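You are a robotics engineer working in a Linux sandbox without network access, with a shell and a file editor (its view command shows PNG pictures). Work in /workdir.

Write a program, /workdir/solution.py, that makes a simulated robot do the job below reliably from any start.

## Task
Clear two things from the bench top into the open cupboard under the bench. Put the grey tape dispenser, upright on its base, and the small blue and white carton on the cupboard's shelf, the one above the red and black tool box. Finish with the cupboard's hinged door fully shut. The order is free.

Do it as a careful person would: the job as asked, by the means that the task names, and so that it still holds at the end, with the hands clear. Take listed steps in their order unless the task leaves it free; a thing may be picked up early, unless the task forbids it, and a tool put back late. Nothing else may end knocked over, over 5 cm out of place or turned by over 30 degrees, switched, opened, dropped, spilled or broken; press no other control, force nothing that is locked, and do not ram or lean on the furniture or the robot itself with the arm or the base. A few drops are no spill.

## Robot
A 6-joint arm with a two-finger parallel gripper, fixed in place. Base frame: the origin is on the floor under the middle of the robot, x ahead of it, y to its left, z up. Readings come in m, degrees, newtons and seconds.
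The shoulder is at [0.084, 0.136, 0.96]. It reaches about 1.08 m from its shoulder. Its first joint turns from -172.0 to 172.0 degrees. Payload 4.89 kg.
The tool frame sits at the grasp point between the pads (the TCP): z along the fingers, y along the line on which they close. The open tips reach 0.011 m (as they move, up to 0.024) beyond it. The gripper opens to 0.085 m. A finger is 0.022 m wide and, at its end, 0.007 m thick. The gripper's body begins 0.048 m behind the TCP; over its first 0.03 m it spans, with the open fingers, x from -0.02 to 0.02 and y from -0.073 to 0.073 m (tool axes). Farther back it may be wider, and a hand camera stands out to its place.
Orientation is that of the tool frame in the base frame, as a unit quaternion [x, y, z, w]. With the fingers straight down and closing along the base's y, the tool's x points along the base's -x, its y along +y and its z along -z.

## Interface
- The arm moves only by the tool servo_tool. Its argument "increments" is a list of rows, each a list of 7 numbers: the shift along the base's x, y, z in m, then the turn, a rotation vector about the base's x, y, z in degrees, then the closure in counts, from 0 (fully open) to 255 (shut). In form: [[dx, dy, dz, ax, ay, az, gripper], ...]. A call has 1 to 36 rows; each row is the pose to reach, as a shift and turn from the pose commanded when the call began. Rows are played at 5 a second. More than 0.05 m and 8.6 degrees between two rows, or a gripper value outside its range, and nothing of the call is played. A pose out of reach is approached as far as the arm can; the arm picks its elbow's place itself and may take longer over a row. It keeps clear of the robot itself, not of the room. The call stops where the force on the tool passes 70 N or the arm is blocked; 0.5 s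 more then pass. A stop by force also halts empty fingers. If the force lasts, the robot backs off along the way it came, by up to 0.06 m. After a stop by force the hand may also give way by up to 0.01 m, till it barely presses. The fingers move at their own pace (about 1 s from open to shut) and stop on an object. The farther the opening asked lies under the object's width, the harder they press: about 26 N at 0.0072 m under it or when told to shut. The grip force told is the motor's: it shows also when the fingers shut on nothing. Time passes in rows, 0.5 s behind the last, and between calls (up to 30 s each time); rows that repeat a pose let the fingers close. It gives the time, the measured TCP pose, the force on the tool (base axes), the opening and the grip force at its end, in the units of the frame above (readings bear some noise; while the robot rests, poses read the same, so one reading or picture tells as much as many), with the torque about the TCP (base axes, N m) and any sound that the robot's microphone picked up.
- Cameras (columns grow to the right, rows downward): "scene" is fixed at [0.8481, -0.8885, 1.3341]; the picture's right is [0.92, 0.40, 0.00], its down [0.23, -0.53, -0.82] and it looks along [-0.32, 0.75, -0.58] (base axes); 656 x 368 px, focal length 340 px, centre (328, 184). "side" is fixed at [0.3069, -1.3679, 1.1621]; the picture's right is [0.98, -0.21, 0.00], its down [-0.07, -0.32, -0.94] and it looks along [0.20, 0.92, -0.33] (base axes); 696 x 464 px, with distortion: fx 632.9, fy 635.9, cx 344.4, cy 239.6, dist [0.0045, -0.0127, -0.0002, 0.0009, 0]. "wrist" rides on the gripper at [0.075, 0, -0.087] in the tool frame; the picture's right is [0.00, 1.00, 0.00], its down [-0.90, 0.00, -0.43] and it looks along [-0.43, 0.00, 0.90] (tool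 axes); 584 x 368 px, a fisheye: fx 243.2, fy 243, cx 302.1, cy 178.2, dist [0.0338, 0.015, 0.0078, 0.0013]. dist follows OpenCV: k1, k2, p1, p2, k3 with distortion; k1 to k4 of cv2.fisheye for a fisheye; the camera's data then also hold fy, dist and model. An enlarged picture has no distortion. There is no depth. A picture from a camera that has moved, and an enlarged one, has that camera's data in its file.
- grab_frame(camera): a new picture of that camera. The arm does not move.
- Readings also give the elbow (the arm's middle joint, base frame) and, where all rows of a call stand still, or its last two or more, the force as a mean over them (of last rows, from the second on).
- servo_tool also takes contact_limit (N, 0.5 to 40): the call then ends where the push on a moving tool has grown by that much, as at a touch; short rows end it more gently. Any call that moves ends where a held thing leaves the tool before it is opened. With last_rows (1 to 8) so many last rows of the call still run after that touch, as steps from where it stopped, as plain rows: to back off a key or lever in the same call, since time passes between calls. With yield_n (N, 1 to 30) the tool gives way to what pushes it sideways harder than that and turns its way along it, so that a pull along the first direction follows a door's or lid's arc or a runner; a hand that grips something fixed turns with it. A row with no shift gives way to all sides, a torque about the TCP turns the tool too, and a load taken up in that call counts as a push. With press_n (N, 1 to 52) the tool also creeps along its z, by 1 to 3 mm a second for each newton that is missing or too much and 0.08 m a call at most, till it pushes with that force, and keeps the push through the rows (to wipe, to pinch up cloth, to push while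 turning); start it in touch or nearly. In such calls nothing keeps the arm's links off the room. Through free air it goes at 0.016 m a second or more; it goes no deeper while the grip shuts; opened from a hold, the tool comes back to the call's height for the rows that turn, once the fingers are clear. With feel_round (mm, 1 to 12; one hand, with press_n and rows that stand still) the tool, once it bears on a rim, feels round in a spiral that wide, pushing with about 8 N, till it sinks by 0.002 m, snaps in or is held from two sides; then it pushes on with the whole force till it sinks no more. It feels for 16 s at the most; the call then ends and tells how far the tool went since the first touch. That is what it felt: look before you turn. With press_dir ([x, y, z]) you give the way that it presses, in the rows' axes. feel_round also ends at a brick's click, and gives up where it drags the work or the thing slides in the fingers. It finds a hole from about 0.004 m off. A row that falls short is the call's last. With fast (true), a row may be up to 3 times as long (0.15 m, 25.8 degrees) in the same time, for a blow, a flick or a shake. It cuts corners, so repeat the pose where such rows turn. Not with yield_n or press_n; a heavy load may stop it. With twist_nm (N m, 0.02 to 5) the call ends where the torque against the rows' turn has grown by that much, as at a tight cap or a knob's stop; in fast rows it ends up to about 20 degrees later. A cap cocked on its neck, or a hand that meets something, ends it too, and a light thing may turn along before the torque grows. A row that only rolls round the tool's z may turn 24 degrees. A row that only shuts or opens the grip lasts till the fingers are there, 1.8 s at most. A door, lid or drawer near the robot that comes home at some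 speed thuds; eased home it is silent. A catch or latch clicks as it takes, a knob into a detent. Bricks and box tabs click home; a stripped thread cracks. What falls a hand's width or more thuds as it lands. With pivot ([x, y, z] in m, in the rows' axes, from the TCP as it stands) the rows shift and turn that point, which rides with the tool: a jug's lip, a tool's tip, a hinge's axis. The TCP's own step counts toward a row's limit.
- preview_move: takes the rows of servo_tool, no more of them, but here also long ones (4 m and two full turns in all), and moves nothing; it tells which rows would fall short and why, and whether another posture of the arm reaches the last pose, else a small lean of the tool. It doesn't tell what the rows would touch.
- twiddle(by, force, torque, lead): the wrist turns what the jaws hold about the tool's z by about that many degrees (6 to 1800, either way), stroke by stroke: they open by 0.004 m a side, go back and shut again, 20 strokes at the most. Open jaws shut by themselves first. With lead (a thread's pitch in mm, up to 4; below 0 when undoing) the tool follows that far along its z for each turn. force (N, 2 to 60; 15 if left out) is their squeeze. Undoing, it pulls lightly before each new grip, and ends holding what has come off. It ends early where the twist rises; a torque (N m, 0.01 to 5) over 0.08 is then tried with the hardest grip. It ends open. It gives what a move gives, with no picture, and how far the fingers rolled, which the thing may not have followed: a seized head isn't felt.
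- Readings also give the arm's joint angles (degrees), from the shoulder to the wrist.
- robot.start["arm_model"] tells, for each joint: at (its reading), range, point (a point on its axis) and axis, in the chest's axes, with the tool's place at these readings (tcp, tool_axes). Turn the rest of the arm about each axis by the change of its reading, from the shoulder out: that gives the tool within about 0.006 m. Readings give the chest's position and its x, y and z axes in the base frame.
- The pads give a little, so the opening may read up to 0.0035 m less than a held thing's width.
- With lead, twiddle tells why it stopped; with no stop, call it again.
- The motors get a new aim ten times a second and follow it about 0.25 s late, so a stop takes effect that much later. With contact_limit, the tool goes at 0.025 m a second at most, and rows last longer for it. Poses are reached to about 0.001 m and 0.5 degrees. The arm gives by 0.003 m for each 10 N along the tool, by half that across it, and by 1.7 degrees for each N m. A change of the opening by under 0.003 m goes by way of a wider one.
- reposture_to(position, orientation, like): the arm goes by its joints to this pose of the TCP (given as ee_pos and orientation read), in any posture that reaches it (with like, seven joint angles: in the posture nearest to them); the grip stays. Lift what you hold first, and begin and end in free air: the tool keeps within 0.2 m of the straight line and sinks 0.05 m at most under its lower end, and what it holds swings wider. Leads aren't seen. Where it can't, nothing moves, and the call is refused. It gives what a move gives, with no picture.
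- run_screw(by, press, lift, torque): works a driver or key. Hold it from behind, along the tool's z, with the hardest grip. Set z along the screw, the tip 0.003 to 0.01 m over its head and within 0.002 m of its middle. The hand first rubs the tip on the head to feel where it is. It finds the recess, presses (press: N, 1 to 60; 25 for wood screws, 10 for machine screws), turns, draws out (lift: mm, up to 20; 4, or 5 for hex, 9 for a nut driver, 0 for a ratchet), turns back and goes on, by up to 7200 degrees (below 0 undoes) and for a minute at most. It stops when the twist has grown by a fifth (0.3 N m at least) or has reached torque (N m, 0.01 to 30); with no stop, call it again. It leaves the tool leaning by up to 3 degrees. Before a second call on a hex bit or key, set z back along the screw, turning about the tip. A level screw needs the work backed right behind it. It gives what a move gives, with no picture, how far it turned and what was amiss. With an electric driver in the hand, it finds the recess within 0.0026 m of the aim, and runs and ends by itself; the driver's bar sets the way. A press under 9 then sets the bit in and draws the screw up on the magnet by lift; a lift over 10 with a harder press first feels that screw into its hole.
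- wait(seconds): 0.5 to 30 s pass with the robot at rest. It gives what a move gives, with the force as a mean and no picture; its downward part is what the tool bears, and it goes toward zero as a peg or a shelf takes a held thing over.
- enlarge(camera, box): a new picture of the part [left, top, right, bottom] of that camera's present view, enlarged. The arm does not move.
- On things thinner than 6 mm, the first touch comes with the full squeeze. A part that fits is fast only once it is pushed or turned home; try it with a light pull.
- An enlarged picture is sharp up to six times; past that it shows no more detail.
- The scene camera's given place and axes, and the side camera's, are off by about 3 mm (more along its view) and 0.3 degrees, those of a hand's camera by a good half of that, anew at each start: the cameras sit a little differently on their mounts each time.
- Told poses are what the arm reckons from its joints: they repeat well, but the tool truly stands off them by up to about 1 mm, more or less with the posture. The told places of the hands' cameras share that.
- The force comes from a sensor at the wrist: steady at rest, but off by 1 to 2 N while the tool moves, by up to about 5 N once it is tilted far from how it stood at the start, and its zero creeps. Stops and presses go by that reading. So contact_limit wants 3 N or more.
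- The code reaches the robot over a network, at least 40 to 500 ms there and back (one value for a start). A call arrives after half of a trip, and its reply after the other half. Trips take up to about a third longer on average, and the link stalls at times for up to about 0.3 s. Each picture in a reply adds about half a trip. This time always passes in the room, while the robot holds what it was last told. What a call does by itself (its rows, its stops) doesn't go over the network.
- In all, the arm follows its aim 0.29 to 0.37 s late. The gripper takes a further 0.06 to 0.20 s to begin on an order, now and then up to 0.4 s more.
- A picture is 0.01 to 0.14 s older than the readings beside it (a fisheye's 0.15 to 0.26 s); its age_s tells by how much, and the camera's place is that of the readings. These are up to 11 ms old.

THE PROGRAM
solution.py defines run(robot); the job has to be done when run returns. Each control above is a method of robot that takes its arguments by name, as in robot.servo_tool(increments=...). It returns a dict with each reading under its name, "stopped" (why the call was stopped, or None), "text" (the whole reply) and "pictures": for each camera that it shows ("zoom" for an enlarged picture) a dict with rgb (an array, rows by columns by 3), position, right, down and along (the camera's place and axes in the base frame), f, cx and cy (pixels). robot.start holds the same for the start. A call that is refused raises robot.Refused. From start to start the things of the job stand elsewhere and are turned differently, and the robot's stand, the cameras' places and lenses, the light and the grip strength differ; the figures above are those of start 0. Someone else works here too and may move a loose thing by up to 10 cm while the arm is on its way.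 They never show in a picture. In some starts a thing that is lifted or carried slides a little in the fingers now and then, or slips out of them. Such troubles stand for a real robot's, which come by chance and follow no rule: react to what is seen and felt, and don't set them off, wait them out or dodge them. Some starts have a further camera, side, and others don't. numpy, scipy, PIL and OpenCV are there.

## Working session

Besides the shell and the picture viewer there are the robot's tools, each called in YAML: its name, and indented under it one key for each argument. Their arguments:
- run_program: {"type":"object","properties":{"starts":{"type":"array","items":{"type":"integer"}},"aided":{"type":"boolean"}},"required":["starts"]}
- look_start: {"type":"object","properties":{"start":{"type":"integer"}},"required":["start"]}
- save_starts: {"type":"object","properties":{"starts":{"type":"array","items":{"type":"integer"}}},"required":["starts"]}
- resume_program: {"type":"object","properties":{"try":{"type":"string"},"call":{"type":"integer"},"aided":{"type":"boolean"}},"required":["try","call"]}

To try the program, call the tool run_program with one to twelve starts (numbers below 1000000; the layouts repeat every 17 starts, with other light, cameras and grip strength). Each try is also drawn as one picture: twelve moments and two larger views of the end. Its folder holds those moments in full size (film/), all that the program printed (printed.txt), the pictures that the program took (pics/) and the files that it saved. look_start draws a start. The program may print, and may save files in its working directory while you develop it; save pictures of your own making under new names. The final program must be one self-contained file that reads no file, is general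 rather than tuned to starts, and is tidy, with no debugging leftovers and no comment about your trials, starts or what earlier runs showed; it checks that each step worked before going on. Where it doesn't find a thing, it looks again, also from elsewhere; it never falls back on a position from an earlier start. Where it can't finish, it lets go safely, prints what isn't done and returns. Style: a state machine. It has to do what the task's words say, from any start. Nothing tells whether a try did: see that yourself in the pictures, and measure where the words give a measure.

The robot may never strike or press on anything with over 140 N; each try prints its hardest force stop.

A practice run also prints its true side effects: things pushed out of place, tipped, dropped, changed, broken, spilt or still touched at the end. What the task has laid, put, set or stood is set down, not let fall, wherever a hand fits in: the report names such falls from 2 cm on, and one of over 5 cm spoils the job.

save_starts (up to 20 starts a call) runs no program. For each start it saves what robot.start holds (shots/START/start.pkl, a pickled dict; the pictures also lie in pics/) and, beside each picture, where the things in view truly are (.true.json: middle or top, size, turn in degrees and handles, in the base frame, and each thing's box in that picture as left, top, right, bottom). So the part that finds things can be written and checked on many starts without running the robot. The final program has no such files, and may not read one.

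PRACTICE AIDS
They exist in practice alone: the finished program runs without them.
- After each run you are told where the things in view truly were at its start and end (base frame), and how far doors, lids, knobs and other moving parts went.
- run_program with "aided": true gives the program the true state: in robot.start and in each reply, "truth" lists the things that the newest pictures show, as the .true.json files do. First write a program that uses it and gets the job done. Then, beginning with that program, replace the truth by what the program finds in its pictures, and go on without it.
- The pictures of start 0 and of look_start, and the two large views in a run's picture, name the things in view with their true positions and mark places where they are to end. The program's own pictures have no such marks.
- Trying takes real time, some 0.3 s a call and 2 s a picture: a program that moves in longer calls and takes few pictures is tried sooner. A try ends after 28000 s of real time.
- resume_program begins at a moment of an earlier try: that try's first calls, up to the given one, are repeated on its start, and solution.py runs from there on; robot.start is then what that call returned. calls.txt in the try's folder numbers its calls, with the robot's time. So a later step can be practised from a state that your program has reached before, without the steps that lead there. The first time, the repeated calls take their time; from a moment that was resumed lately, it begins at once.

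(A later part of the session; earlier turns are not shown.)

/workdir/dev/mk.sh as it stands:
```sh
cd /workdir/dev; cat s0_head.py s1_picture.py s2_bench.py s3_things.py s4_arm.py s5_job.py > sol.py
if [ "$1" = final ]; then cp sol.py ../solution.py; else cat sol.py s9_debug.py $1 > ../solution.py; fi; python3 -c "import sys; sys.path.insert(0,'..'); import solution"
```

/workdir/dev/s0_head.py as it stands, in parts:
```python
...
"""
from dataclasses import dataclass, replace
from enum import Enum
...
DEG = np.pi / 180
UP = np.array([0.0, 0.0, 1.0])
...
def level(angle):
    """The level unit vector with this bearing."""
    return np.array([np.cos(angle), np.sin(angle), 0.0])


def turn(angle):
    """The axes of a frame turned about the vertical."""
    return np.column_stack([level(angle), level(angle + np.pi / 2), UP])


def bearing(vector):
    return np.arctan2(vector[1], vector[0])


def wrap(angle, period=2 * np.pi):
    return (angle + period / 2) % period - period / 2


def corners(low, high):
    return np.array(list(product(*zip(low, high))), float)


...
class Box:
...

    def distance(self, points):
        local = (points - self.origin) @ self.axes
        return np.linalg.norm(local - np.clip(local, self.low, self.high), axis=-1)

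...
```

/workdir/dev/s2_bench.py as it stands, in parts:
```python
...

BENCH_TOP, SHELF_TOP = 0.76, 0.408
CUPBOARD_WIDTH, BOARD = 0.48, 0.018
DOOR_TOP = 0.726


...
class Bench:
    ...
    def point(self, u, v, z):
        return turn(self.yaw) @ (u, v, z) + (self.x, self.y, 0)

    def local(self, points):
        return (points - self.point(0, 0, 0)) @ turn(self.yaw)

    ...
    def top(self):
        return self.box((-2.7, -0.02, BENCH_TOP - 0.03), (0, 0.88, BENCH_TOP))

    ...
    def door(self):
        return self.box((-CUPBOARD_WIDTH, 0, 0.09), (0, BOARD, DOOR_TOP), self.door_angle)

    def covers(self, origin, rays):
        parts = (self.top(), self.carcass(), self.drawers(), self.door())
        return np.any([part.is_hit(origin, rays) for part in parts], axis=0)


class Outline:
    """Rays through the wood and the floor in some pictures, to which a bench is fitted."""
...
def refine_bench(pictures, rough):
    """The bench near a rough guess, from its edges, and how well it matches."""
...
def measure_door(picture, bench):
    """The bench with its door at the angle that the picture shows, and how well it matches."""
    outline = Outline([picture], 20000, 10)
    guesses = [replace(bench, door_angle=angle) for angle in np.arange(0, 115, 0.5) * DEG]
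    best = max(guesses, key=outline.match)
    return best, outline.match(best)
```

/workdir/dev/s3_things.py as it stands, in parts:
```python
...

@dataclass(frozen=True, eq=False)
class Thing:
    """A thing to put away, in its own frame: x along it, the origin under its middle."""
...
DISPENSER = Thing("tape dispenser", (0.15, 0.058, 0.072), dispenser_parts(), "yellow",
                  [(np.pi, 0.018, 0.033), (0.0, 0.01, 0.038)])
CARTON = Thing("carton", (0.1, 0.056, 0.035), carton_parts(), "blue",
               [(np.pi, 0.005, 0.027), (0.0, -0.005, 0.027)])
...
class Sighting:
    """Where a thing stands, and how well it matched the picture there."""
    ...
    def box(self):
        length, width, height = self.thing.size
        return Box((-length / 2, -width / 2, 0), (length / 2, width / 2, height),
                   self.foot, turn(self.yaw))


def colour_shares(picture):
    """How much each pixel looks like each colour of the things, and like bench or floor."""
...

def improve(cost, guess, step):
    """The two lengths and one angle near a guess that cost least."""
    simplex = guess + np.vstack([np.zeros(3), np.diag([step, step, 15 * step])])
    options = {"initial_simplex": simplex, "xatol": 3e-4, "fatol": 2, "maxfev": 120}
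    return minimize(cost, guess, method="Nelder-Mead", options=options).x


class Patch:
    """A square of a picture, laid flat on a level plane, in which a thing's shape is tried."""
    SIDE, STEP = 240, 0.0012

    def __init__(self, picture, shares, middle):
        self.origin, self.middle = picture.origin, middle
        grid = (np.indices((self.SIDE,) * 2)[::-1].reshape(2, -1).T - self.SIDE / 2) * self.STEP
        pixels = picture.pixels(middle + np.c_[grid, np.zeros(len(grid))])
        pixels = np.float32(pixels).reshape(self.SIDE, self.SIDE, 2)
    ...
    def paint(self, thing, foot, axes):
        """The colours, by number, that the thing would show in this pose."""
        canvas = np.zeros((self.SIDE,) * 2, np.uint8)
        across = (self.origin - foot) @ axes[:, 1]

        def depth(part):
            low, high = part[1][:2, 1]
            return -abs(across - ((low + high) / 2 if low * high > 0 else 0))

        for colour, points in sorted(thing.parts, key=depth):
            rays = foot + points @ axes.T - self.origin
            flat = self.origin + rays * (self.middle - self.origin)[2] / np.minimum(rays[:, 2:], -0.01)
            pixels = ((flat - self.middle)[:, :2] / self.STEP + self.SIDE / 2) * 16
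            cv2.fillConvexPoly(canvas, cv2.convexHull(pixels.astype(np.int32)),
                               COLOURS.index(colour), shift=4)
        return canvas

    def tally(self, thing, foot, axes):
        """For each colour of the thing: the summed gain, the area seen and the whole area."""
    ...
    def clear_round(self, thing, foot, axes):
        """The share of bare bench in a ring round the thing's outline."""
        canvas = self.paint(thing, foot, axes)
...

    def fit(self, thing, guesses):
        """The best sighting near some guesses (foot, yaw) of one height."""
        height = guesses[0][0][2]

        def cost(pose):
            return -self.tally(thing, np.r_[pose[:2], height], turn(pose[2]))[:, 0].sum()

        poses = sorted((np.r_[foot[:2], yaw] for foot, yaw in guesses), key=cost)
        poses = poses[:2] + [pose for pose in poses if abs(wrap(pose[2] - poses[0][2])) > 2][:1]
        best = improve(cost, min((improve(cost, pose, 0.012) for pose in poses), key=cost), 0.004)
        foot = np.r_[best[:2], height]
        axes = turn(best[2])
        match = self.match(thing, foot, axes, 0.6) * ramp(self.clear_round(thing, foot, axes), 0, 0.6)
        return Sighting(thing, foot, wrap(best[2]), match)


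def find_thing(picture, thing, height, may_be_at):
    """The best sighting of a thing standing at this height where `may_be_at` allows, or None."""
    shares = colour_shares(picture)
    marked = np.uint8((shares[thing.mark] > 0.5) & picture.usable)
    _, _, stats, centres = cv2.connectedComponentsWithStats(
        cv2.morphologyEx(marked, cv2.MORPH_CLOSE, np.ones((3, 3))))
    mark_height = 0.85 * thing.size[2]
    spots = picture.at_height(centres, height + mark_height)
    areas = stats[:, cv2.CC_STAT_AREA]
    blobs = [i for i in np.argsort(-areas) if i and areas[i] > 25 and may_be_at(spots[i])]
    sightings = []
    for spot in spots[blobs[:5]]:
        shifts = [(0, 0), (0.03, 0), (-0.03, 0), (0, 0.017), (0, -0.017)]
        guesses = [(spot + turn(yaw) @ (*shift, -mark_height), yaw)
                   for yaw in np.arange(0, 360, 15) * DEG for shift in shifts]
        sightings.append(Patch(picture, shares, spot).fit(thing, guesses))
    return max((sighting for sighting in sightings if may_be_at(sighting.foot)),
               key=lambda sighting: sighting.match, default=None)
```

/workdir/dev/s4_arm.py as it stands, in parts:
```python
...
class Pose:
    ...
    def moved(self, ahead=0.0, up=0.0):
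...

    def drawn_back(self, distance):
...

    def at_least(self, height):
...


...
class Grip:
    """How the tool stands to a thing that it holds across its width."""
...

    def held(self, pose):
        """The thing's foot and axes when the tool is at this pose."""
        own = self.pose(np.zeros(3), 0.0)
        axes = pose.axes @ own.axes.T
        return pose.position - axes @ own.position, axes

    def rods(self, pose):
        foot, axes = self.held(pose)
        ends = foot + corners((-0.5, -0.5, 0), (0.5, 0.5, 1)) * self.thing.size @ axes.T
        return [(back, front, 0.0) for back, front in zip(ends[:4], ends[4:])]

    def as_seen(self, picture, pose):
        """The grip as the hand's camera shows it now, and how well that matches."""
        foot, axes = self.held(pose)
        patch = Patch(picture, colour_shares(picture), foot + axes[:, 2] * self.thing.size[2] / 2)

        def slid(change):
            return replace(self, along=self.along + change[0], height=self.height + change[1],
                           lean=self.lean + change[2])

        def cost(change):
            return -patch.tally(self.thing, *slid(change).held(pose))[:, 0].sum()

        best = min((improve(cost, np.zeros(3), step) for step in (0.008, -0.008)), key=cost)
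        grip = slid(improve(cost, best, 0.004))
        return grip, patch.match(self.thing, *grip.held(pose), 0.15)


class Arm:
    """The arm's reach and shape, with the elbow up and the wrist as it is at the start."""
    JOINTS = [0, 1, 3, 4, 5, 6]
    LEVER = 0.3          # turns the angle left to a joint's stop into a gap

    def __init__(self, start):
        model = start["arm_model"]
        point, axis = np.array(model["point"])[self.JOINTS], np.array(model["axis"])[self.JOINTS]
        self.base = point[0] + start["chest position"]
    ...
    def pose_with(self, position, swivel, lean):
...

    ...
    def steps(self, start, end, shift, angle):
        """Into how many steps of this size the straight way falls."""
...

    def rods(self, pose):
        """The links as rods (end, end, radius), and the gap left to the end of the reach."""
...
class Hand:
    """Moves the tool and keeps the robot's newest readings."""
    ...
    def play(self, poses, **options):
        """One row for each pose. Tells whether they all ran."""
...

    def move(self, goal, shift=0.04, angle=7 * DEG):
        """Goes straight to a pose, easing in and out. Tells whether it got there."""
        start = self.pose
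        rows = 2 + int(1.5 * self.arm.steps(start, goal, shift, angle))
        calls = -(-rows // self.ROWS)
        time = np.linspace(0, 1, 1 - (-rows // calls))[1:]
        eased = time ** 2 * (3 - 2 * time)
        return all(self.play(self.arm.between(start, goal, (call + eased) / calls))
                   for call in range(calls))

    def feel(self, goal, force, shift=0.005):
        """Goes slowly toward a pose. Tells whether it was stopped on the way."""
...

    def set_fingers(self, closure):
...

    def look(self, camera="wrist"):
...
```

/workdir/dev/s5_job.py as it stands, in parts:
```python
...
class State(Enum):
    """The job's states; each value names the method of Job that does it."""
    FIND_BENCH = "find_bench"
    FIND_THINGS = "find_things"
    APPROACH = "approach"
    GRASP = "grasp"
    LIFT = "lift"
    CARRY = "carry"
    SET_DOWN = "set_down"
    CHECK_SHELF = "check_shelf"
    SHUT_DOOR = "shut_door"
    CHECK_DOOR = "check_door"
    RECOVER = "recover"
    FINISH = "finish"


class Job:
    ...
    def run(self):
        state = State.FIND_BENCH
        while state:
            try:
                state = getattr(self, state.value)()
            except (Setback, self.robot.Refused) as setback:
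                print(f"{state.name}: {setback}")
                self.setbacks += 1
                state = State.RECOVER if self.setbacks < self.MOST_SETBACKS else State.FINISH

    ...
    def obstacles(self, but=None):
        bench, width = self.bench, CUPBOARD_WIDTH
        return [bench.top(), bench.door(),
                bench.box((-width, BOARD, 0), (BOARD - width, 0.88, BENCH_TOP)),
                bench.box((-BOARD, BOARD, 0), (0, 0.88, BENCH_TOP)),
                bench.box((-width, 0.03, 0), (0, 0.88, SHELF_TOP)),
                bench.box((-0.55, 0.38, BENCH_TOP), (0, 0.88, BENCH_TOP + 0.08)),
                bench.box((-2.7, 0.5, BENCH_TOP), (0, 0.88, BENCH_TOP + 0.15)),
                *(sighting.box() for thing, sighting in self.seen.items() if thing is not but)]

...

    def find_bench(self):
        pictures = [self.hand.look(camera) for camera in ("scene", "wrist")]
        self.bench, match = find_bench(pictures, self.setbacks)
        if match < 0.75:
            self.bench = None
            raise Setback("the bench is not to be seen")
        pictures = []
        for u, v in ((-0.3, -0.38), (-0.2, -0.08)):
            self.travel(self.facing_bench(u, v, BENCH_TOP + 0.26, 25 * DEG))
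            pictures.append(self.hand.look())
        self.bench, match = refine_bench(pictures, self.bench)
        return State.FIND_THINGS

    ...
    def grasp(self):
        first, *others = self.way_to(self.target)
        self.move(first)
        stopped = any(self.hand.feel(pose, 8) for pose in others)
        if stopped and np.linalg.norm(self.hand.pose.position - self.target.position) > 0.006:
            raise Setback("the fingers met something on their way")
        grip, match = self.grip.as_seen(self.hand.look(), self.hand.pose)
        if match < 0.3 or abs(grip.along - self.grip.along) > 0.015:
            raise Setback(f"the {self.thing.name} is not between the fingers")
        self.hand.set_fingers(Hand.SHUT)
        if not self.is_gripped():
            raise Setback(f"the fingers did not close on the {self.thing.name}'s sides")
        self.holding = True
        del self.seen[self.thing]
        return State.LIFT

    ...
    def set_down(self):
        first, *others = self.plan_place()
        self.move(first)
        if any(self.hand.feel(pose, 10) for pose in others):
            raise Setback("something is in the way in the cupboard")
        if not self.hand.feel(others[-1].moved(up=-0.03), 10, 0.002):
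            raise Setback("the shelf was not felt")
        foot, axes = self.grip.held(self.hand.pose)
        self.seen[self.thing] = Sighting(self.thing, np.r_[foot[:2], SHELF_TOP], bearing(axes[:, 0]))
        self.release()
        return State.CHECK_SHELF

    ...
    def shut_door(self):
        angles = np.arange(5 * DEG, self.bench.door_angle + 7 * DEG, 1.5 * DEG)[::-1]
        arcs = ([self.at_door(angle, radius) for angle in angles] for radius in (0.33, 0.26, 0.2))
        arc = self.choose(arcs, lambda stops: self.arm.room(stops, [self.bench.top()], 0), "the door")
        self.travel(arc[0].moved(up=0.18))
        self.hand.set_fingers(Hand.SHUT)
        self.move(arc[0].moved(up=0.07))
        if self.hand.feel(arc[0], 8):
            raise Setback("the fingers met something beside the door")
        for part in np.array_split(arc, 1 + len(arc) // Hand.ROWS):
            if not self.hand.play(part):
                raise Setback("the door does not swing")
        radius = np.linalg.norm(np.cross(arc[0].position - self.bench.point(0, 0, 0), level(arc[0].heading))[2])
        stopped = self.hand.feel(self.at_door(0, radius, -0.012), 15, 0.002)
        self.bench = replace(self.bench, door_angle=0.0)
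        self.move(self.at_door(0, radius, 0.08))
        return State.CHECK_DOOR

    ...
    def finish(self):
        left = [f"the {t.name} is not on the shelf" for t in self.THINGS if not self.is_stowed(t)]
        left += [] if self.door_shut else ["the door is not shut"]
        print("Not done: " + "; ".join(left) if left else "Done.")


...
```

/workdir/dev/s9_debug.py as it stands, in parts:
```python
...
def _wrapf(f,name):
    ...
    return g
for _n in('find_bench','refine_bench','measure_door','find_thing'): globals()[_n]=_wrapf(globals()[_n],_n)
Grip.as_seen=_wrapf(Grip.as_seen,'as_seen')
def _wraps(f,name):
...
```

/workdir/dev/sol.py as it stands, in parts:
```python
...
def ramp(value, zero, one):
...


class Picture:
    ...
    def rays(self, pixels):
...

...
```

```bash
cd /workdir/dev && cp s5_job.py old_s5_job.py.txt && cat > s5_plan.py <<'E'
# ---------------------------------------------------------------- planning

class Setback(Exception):
    """A step did not work."""


def is_low(point):
    """Whether a point lies at the cupboard's level, not the bench top's."""
    return point[2] < BENCH_TOP - 0.12


class Planner:
    """Keeps what has been seen, and chooses poses and routes that stay clear of it."""
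    ROOM, LEAST_ROOM = 0.011, 0.002
    LEANS = (43 * DEG, 47 * DEG)     # at these the wrist fits under the bench top
    SAG = 0.03                       # room under a carried thing, in case it slides

    def __init__(self, arm, bench):
        self.arm, self.bench = arm, bench
        self.seen = {}               # the newest sighting of each thing that is not in the hand

    def room(self, stops, opening=WIDE_OPEN, grip=None, but=None):
        things = [sighting.box() for thing, sighting in self.seen.items() if thing is not but]
        return self.arm.room(stops, self.bench.obstacles() + things, opening, grip)

    def choose(self, options, room, what, enough=ROOM):
        """The first option with room enough, or else the one with the most."""
        best, most = None, min(self.LEAST_ROOM, enough)
        for option in options:
            gap = room(option)
            if gap >= enough:
                return option
            if gap > most:
                best, most = option, gap
        if best is None:
            raise Setback(f"no room for {what}")
        return best

    def facing_bench(self, u, v, z, lean):
        return Pose(self.bench.point(u, v, z), self.bench.yaw + np.pi / 2, lean)

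    def before_robot(self, u, v, z):
        """A point of the bench's frame, with u counted from the robot."""
        return self.bench.point(self.bench.local(self.arm.base)[0] + u, v, z)

    # ---- views for the hand's camera

    def cupboard_views(self):
        return [self.facing_bench(u, v, BENCH_TOP + 0.26, 25 * DEG)
                for u, v in ((-0.3, -0.38), (-0.2, -0.08))]

    def bench_views(self):
        places = ((0, 0.07, 0.28, 25), (0.2, 0.08, 0.24, 50), (-0.15, 0.1, 0.24, 60),
                  (0.05, 0.2, 0.22, 140), (0.42, 0.06, 0.24, 60))
        views = (self.arm.pose_with(self.before_robot(u, v, BENCH_TOP + z), swivel * DEG, 27 * DEG)
                 for u, v, z, swivel in places)
        return (view for view in views if self.room([view]) > self.ROOM)

    def shelf_views(self):
        places = ((-0.24, 0.04, 0.125), (-0.19, -0.03, 0.15), (-0.3, 0.02, 0.125))
        views = (self.facing_bench(u, v, SHELF_TOP + z, 50 * DEG) for u, v, z in places)
        return (view for view in views if self.room([view]) > self.ROOM)

    def door_view(self):
        return self.facing_bench(-0.3, -0.2, BENCH_TOP + 0.18, 30 * DEG)

    # ---- routes through free air

    def cruise(self, grip):
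        """The tool's height at which it, or what it holds, passes over the things on the bench."""
        if grip is None:
            return BENCH_TOP + 0.14
        tops = [sighting.foot[2] + thing.size[2] for thing, sighting in self.seen.items()]
        return max(tops + [BENCH_TOP + 0.02]) + self.SAG + grip.height

    def routes(self, start, goal, grip):
        """Ways from one pose to another, the plainest first."""
        def way_up(pose, height):
            if not is_low(pose.position):
                raised = pose.at_least(height)
                return [pose, raised] if self.arm.rods(raised)[1] > self.LEAST_ROOM else [pose]
            mouth = self.facing_bench(-0.21, -0.14, SHELF_TOP + 0.13, pose.lean)
            edge = [self.facing_bench(-0.3, 0.06, height, pose.lean)] if grip else []
            return [pose, mouth, mouth.at_least(height)] + edge

        if is_low(start.position) and is_low(goal.position):
            yield from ([start, goal], way_up(start, 0)[:2] + [goal])
            return
        for height in self.cruise(grip) + np.array([0, 0.05, 0.12]):
            out, back = way_up(start, height), way_up(goal, height)[::-1]
            yield out + back
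            near = self.before_robot(0.1, 0.03, height)
            turns = [self.arm.pose_with(near, self.arm.swivel(pose), pose.lean)
                     for pose in (out[-1], back[0])]
            yield out + turns + back

    def route(self, start, goal, opening, grip):
        """The poses to go through, from the start on, to reach a goal."""
        def room(stops):
            return self.room(stops, opening, grip)

        enough = min(self.ROOM, room([start]) - 0.002, max(room([goal]) - 0.002, 0.001))
        return self.choose(self.routes(start, goal, grip), room, "the arm's way", enough)[1:]

    # ---- close work

    def way_onto_shelf(self, pose):
        return [pose.moved(-0.14, 0.075), pose.moved(-0.05, self.SAG), pose.moved(0, self.SAG), pose]

    def grasp(self, things):
        """A grip on one of these things, and the poses by which the open hand comes to it."""
        def options():
            for skew, thing, lean in product((0, 4, -4, 8, -8), things, self.LEANS):
                sighting = self.seen[thing]
                for grip in (Grip(thing, *hold, lean) for hold in thing.holds):
                    pose = grip.pose(sighting.foot, sighting.yaw)
                    pose = replace(pose, heading=pose.heading + skew * DEG)
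                    low = is_low(pose.position)
                    yield grip, self.way_onto_shelf(pose) if low else [pose.drawn_back(0.1), pose]

        def room(option):
            grip, way = option
            lifted = [] if is_low(way[-1].position) else [way[-1].at_least(self.cruise(grip))]
            return self.room(way + lifted, but=grip.thing)

        return self.choose(options(), room, "a grasp")

    def place(self, grip, tried):
        """The poses by which a held thing comes to a free place on the shelf, not one tried."""
        def options():
            for heading, u in product((90, 80, 100, 70), (-0.17, -0.19, -0.32, -0.34, -0.3, -0.21,
                                                          -0.25, -0.36, -0.14, -0.11)):
                pose = grip.pose(self.bench.point(u, 0.155, SHELF_TOP),
                                 self.bench.yaw + heading * DEG - grip.facing)
                if all(np.linalg.norm(pose.position - old.position) > 0.05 for old in tried):
                    yield self.way_onto_shelf(pose)

        return self.choose(options(), lambda way: self.room(way, grip=grip), "a place on the shelf")

    def at_door(self, angle, radius):
        """The pose with the shut fingertips on the outer face of the door at this angle."""
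        share = ramp(angle, 85 * DEG, 10 * DEG)
        lean, direction = share * 50 * DEG, self.bench.yaw + angle
        hinge = self.bench.point(0, 0, DOOR_TOP - 0.026 - 0.02 * share)
        tips = 0.024 * np.sin(lean) + 0.011 * np.cos(lean)
        return Pose(hinge - radius * level(direction), direction + np.pi / 2, lean).moved(-tips)

    def door_arc(self):
        """The poses that push the door from just outside it to ajar, and last to shut."""
        first = max(self.bench.door_angle, 5 * DEG) + 7 * DEG
        angles = np.r_[np.arange(5 * DEG, first, DEG)[::-1], 0]
        arcs = ([self.at_door(angle, radius) for angle in angles] for radius in (0.33, 0.26, 0.2))
        return self.choose(arcs, lambda arc: self.arm.room(arc, [self.bench.top()], 0), "the door")


E
cat > s6_job.py <<'E'
# ---------------------------------------------------------------- the job

class State(Enum):
    """The job's states; each value names the method of Job that does it and gives the next."""
    FIND_BENCH = "find_bench"
    FIND_THINGS = "find_things"
    APPROACH = "approach"
    GRASP = "grasp"
    LIFT = "lift"
    CARRY = "carry"
    SET_DOWN = "set_down"
    CHECK_SHELF = "check_shelf"
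    SHUT_DOOR = "shut_door"
    CHECK_DOOR = "check_door"
    RECOVER = "recover"
    PUT_BACK = "put_back"
    FINISH = "finish"


class Job:
    THINGS = (DISPENSER, CARTON)
    BENCH, DOOR = "bench", "door"
    GOOD_MATCH = 0.55
    MOST_SETBACKS = 5

    def __init__(self, robot):
        self.robot = robot
        self.arm = Arm(robot.start)
        self.hand = Hand(robot, self.arm)
        self.home = self.hand.pose
        self.plan = None             # the Planner, once the bench is found
        self.work = self.BENCH       # what is being worked on: BENCH, a thing or DOOR
        self.setbacks = Counter()    # for each such piece of work
        self.grip = None             # how the thing is to be held
        self.held = None             # that grip, while the thing is in the fingers
        self.way_to_grasp, self.way_to_place, self.places_tried = [], [], []
        self.trail = []              # the poses by which the hand came in from free air
        self.door_felt_home = self.door_shut = False

    def run(self):
        state = State.FIND_BENCH
        while state:
            try:
                state = getattr(self, state.value)()
            except (Setback, self.robot.Refused) as setback:
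                print(f"{state.name}: {setback}")
                self.setbacks[self.work] += 1
                stuck = self.setbacks[self.work] > self.MOST_SETBACKS + 2
                state = State.FINISH if stuck else State.RECOVER

    def is_given_up(self, work):
        return self.setbacks[work] >= self.MOST_SETBACKS

    # ---- moving

    def is_gripped(self):
        return abs(self.hand.opening - self.grip.thing.size[1]) < 0.006

    def check_held(self):
        if self.held and not self.is_gripped():
            raise Setback(f"the {self.work.name} is no longer in the fingers")

    def move(self, goal, shift=0.045):
        if self.arm.steps(self.hand.pose, goal, 0.002, DEG) == 1:
            return
        arrived = self.hand.move(goal, min(shift, 0.03) if self.held else shift)
        self.check_held()
        if not arrived:
            raise Setback(self.hand.reply["stopped"])

    def travel(self, goal):
        for stop in self.plan.route(self.hand.pose, goal, self.hand.opening, self.held):
            self.move(stop)

    def creep(self, stops, force=10, shift=0.005):
        """Feels its way through some poses, leaving a trail. Tells whether it met something."""
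        for stop in stops:
            self.trail.append(self.hand.pose)
            met = self.hand.feel(stop, force, shift)
            self.check_held()
            if met:
                return True
        return False

    def withdraw(self):
        while self.trail:
            self.move(self.trail[-1], 0.015)
            self.trail.pop()

    def let_go(self):
        self.hand.set_fingers(Hand.OPEN)
        self.held = None
        if self.hand.opening < WIDE_OPEN - 0.005:
            raise Setback("the fingers did not open")

    def lower_onto(self, height):
        """Lowers the held thing till a surface at this height bears it, and lets go."""
        over = self.held.thing_at(self.hand.pose)[0][2] - height
        borne = self.creep([self.hand.pose.moved(up=-over - 0.012)], 12, 0.002)
        foot, axes = self.held.thing_at(self.hand.pose)
        if not borne or foot[2] > height + Planner.SAG:
            raise Setback(f"the {self.work.name} was not felt to come to rest")
        self.plan.seen[self.work] = Sighting(self.work, np.r_[foot[:2], height], bearing(axes[:, 0]))
        self.let_go()

    # ---- looking

    def spot(self, picture, thing):
        """Tells whether the picture shows the thing standing under the hand, and notes where."""
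        on_shelf = is_low(self.hand.pose.position)
        left, front = (-CUPBOARD_WIDTH, 0.02) if on_shelf else (-BENCH_LENGTH, -0.06)

        def may_be_at(point):
            u, v, _ = self.plan.bench.local(point)
            return left < u < 0 and front < v < 0.5 and np.hypot(*point[:2]) < 1.2

        sighting = find_thing(picture, thing, SHELF_TOP if on_shelf else BENCH_TOP, may_be_at)
        if sighting is None or sighting.match < self.GOOD_MATCH:
            return False
        self.plan.seen[thing] = sighting
        return True

    def search(self, things, views):
        """Looks from one view after another till all these things are seen. Gives the others."""
        for view in views:
            if not things:
                break
            self.travel(view)
            picture = self.hand.look()
            things = [thing for thing in things if not self.spot(picture, thing)]
        return things

    def on_shelf(self):
        return [thing for thing, sighting in self.plan.seen.items() if is_low(sighting.foot)]

    def is_stowed(self, thing):
        """Whether the thing was last seen standing on the shelf, and wholly so."""
        if self.plan is None or thing not in self.on_shelf():
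            return False
        sighting = self.plan.seen[thing]
        depth = self.plan.bench.local(sighting.box().corners())[:, 1].min()
        return sighting.match >= self.GOOD_MATCH and depth > SHELF_FRONT

    # ---- states

    def find_bench(self):
        attempt = self.setbacks[self.BENCH]
        swing = (0, -20, 20)[attempt % 3] * DEG
        self.move(Pose(turn(swing) @ self.home.position, self.home.heading + swing, self.home.lean))
        fixed = "side" if attempt % 2 and "side" in self.robot.start["pictures"] else "scene"
        rough, match = locate_bench([self.hand.look(fixed), self.hand.look()], attempt)
        if match < 0.75:
            raise Setback("the bench is not to be seen")
        self.plan, pictures = Planner(self.arm, rough), []
        for view in self.plan.cupboard_views():
            self.travel(view)
            pictures.append(self.hand.look())
        self.plan.bench, match = refine_bench(pictures, rough)
        if match < 0.45:
            raise Setback("the cupboard's edges are not where they were expected")
        return State.FIND_THINGS

    def find_things(self):
        wanted = [t for t in self.THINGS if not self.is_stowed(t) and not self.is_given_up(t)]
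        if not wanted:
            return State.SHUT_DOOR
        self.work = wanted[0]
        missing = self.search(self.search(wanted, self.plan.bench_views()), self.plan.shelf_views())
        to_move = [thing for thing in wanted if thing not in missing and not self.is_stowed(thing)]
        if to_move:
            self.work = to_move[0]
            self.grip, self.way_to_grasp = self.plan.grasp(to_move)
            self.work = self.grip.thing
            return State.APPROACH
        if missing:
            self.work = missing[0]
            raise Setback(f"the {self.work.name} is not to be seen")
        return State.SHUT_DOOR

    def approach(self):
        for _ in range(4):
            aim = self.way_to_grasp[-1]
            self.travel(self.way_to_grasp[0])
            picture = self.hand.look()
            if self.work not in [thing for thing in self.THINGS if self.spot(picture, thing)]:
                raise Setback(f"the {self.work.name} is not where it was")
            self.grip, self.way_to_grasp = self.plan.grasp([self.work])
            if self.arm.steps(aim, self.way_to_grasp[-1], 0.012, 6 * DEG) == 1:
                return State.GRASP
        raise Setback(f"the {self.work.name} does not keep its place")

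    def grasp(self):
        first, *others = self.way_to_grasp
        self.move(first)
        self.creep(others, 8)
        if np.linalg.norm(self.hand.pose.position - others[-1].position) > 0.006:
            raise Setback("the fingers met something on their way")
        if not self.grip.is_ready(self.hand.look(), self.hand.pose):
            raise Setback(f"the {self.work.name} is not between the fingers")
        self.hand.set_fingers(Hand.SHUT)
        if not self.is_gripped():
            raise Setback(f"the fingers did not close on the {self.work.name}'s sides")
        self.held, self.places_tried = self.grip, []
        del self.plan.seen[self.work]
        return State.LIFT

    def lift(self):
        if not is_low(self.hand.pose.position):
            self.trail = [self.hand.pose.at_least(self.plan.cruise(self.held))]
        self.withdraw()
        return State.CARRY

    def carry(self):
        self.way_to_place = self.plan.place(self.held, self.places_tried[-1:])
        self.travel(self.way_to_place[0])
        return State.SET_DOWN

    def set_down(self):
        self.places_tried.append(self.way_to_place[-1])
        if self.creep(self.way_to_place[1:-1]):
            raise Setback("something is in the way in the cupboard")
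        self.lower_onto(SHELF_TOP)
        self.withdraw()
        return State.CHECK_SHELF

    def check_shelf(self):
        for thing in self.search(self.on_shelf(), self.plan.shelf_views()):
            self.plan.seen[thing].match = 0.0
        if not self.is_stowed(self.work):
            raise Setback(f"the {self.work.name} is not seen standing on the shelf")
        return State.FIND_THINGS

    def shut_door(self):
        self.work = self.DOOR
        *arc, shut = self.plan.door_arc()
        self.travel(arc[0].moved(up=0.18))
        self.hand.set_fingers(Hand.SHUT)
        self.move(arc[0].moved(up=0.07))
        if self.creep(arc[:1], 8):
            raise Setback("the fingers met something beside the door")
        parts = np.array_split(arc, 1 + len(arc) // Hand.ROWS)
        swung = all(self.hand.play(part, contact_limit=20) for part in parts)
        stopped = swung and self.hand.feel(shut.moved(0.015), 15, 0.002)
        at_frame = np.linalg.norm(self.hand.pose.position - shut.position) < 0.012
        self.door_felt_home = stopped and at_frame
        pushed_to = wrap(self.hand.pose.heading - shut.heading)
        self.plan.bench = replace(self.plan.bench, door_angle=pushed_to)
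        away = self.hand.pose.moved(-0.08)
        self.trail = [away.moved(up=0.18), away]
        self.withdraw()
        return State.CHECK_DOOR

    def check_door(self):
        self.travel(self.plan.door_view())
        self.let_go()
        self.plan.bench = measure_door(self.hand.look(), self.plan.bench)
        self.door_shut = self.door_felt_home and self.plan.bench.door_angle < 1.2 * DEG
        if not self.door_shut:
            raise Setback("the door is not both felt and seen to be shut")
        return State.FINISH

    def recover(self):
        """Gets the hand into free air after a setback, and picks what to try next."""
        if not (self.held and self.is_gripped()):
            self.let_go()
        self.withdraw()
        again = not self.is_given_up(self.work)
        if self.held:
            return State.CARRY if again else State.PUT_BACK
        if self.work in self.THINGS:
            return State.FIND_THINGS
        if again:
            return State.FIND_BENCH if self.work == self.BENCH else State.SHUT_DOOR
        return State.FINISH

    def put_back(self):
        """Sets a thing that cannot be stowed down where it was taken from."""
        grasp = self.way_to_grasp[-1]
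        self.travel(grasp.moved(up=Planner.SAG))
        self.lower_onto(self.held.thing_at(grasp)[0][2])
        self.trail = self.way_to_grasp[:-1]
        self.withdraw()
        return State.FIND_THINGS

    def finish(self):
        left = [f"the {t.name} is not seen on the shelf" for t in self.THINGS if not self.is_stowed(t)]
        left += [] if self.door_shut else ["the door is not known to be shut"]
        print("Not done: " + "; ".join(left) if left else "Done.")


def run(robot):
    Job(robot).run()
E
python3 - <<'E'
import re
def sub(f,a,b,n=1):
    s=open(f).read(); assert a in s,(f,a); open(f,'w').write(s.replace(a,b) if n==0 else s.replace(a,b,n))
sub('s0_head.py','from dataclasses','from collections import Counter\nfrom dataclasses')
sub('s0_head.py','''    def distance(self, points):''','''    def corners(self):
        return self.origin + corners(self.low, self.high) @ self.axes.T

    def distance(self, points):''')
sub('s2_bench.py','''BENCH_TOP, SHELF_TOP = 0.76, 0.408
CUPBOARD_WIDTH, BOARD = 0.48, 0.018
DOOR_TOP = 0.726
''','''BENCH_LENGTH, BENCH_DEPTH, BENCH_TOP = 2.7, 0.88, 0.76
CUPBOARD_WIDTH, BOARD, DOOR_TOP = 0.48, 0.018, 0.726
SHELF_FRONT, SHELF_TOP = 0.04, 0.408
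''')
sub('s2_bench.py','-2.7,','-BENCH_LENGTH,',0); sub('s2_bench.py',', 0.88, BENCH_TOP',', BENCH_DEPTH, BENCH_TOP',0)
sub('s2_bench.py','''    def covers(self''','''    def obstacles(self):
        """Its boards, and the strips at the back of its top where other things stand."""
        left = -CUPBOARD_WIDTH
        return [self.top(), self.door(),
                self.box((left, BOARD, 0), (left + BOARD, BENCH_DEPTH, BENCH_TOP)),
                self.box((-BOARD, BOARD, 0), (0, BENCH_DEPTH, BENCH_TOP)),
                self.box((left, SHELF_FRONT - 0.01, 0), (0, BENCH_DEPTH, SHELF_TOP)),
                self.box((-0.55, 0.38, BENCH_TOP), (0, BENCH_DEPTH, BENCH_TOP + 0.08)),
                self.box((-BENCH_LENGTH, 0.5, BENCH_TOP), (0, BENCH_DEPTH, BENCH_TOP + 0.15))]

    def covers(self''')
sub('s2_bench.py','def find_bench','def locate_bench')
sub('s2_bench.py',''' that the picture shows, and how well it matches."""
    outline = Outline([picture], 20000, 10)
''',''' that the picture shows."""
''')
sub('s2_bench.py','''    best = max(guesses, key=outline.match)
    return best, outline.match(best)
''','''    return max(guesses, key=Outline([picture], 20000, 10).match)
''')
sub('s4_arm.py','''@dataclass
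class Pose:''','''WIDE_OPEN = 0.085


@dataclass
class Pose:''')
sub('s4_arm.py','def held(self','def thing_at(self'); sub('s4_arm.py','.held(pose)','.thing_at(pose)',0)
s=open('s4_arm.py').read(); a=s.index('    def as_seen'); b=s.index('class Arm:')
s=s[:a]+'''    def is_ready(self, picture, pose):
        """Whether the hand's camera shows the thing between the open fingers, as planned."""
        foot, axes = self.thing_at(pose)
        patch = Patch(picture, colour_shares(picture), foot + self.thing.size[2] / 2 * UP)
        seen_foot, seen_yaw = patch.settle(self.thing, foot, bearing(axes[:, 0]), 0.006)
        return (np.linalg.norm(seen_foot - foot) < 0.015
                and patch.match(self.thing, seen_foot, turn(seen_yaw), 0.15) > 0.3)


'''+s[b:]
s=s.replace('''    def move(self, goal, shift=0.04, angle=7 * DEG):
        """Goes straight to a pose, easing in and out. Tells whether it got there."""''','''    def move(self, goal, shift):
        """Eases straight to a pose, by `shift` a row at most. Tells whether it got there."""''').replace('self.arm.steps(start, goal, shift, angle))','self.arm.steps(start, goal, shift, 7 * DEG))')
open('s4_arm.py','w').write(s)
s=open('s3_things.py').read()
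a=s.index('def improve'); b=s.index('class Patch'); s=s[:a]+s[b:]
a=s.index('    def fit(self'); b=s.index('def find_thing')
s=s[:a]+'''    def misfit(self, thing, foot, yaw):
        return -self.tally(thing, foot, turn(yaw))[:, 0].sum()

    def settle(self, thing, foot, yaw, step):
        """The foot and yaw near these at which the thing fits best."""
        guess = np.r_[foot[:2], yaw]
        simplex = guess + np.vstack([np.zeros(3), np.diag([step, step, 15 * step])])
        options = {"initial_simplex": simplex, "xatol": 3e-4, "fatol": 2, "maxfev": 120}
        best = minimize(lambda pose: self.misfit(thing, np.r_[pose[:2], foot[2]], pose[2]),
                        guess, method="Nelder-Mead", options=options).x
        return np.r_[best[:2], foot[2]], wrap(best[2])

    def fit(self, thing, guesses):
        """The best sighting near some guesses (foot, yaw), the thing tried both ways round."""
        def misfit(guess):
            return self.misfit(thing, *guess)

        first, second, *others = sorted(guesses, key=misfit)
        reverse = next(guess for guess in others if abs(wrap(guess[1] - first[1])) > 2)
        settled = [self.settle(thing, *guess, 0.012) for guess in (first, second, reverse)]
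        foot, yaw = self.settle(thing, *min(settled, key=misfit), 0.004)
        alone = ramp(self.clear_round(thing, foot, turn(yaw)), 0, 0.6)
        return Sighting(thing, foot, yaw, alone * self.match(thing, foot, turn(yaw), 0.6))


'''+s[b:]
s=s.replace('''            flat = self.origin + rays * (self.middle - self.origin)[2] / np.minimum(rays[:, 2:], -0.01)
''','''            flat = self.origin + rays * drop / np.maximum(-rays[:, 2:], 0.01)
''').replace('''        across = (self.origin - foot) @ axes[:, 1]
''','''        across, drop = (self.origin - foot) @ axes[:, 1], self.origin[2] - self.middle[2]
''')
open('s3_things.py','w').write(s)
sub('mk.sh','s5_job.py','s5_plan.py s6_job.py')
sub('s9_debug.py',"'find_bench','refine","'locate_bench','refine")
sub('s9_debug.py',"Grip.as_seen=_wrapf(Grip.as_seen,'as_seen')","Grip.is_ready=_wrapf(Grip.is_ready,'is_ready')")
E
rm s5_job.py; bash mk.sh; awk 'length>100{print FILENAME": "FNR}' s[0-6]*.py
```

```text
s5_plan.py: 108
s6_job.py: 103
s6_job.py: 286
```

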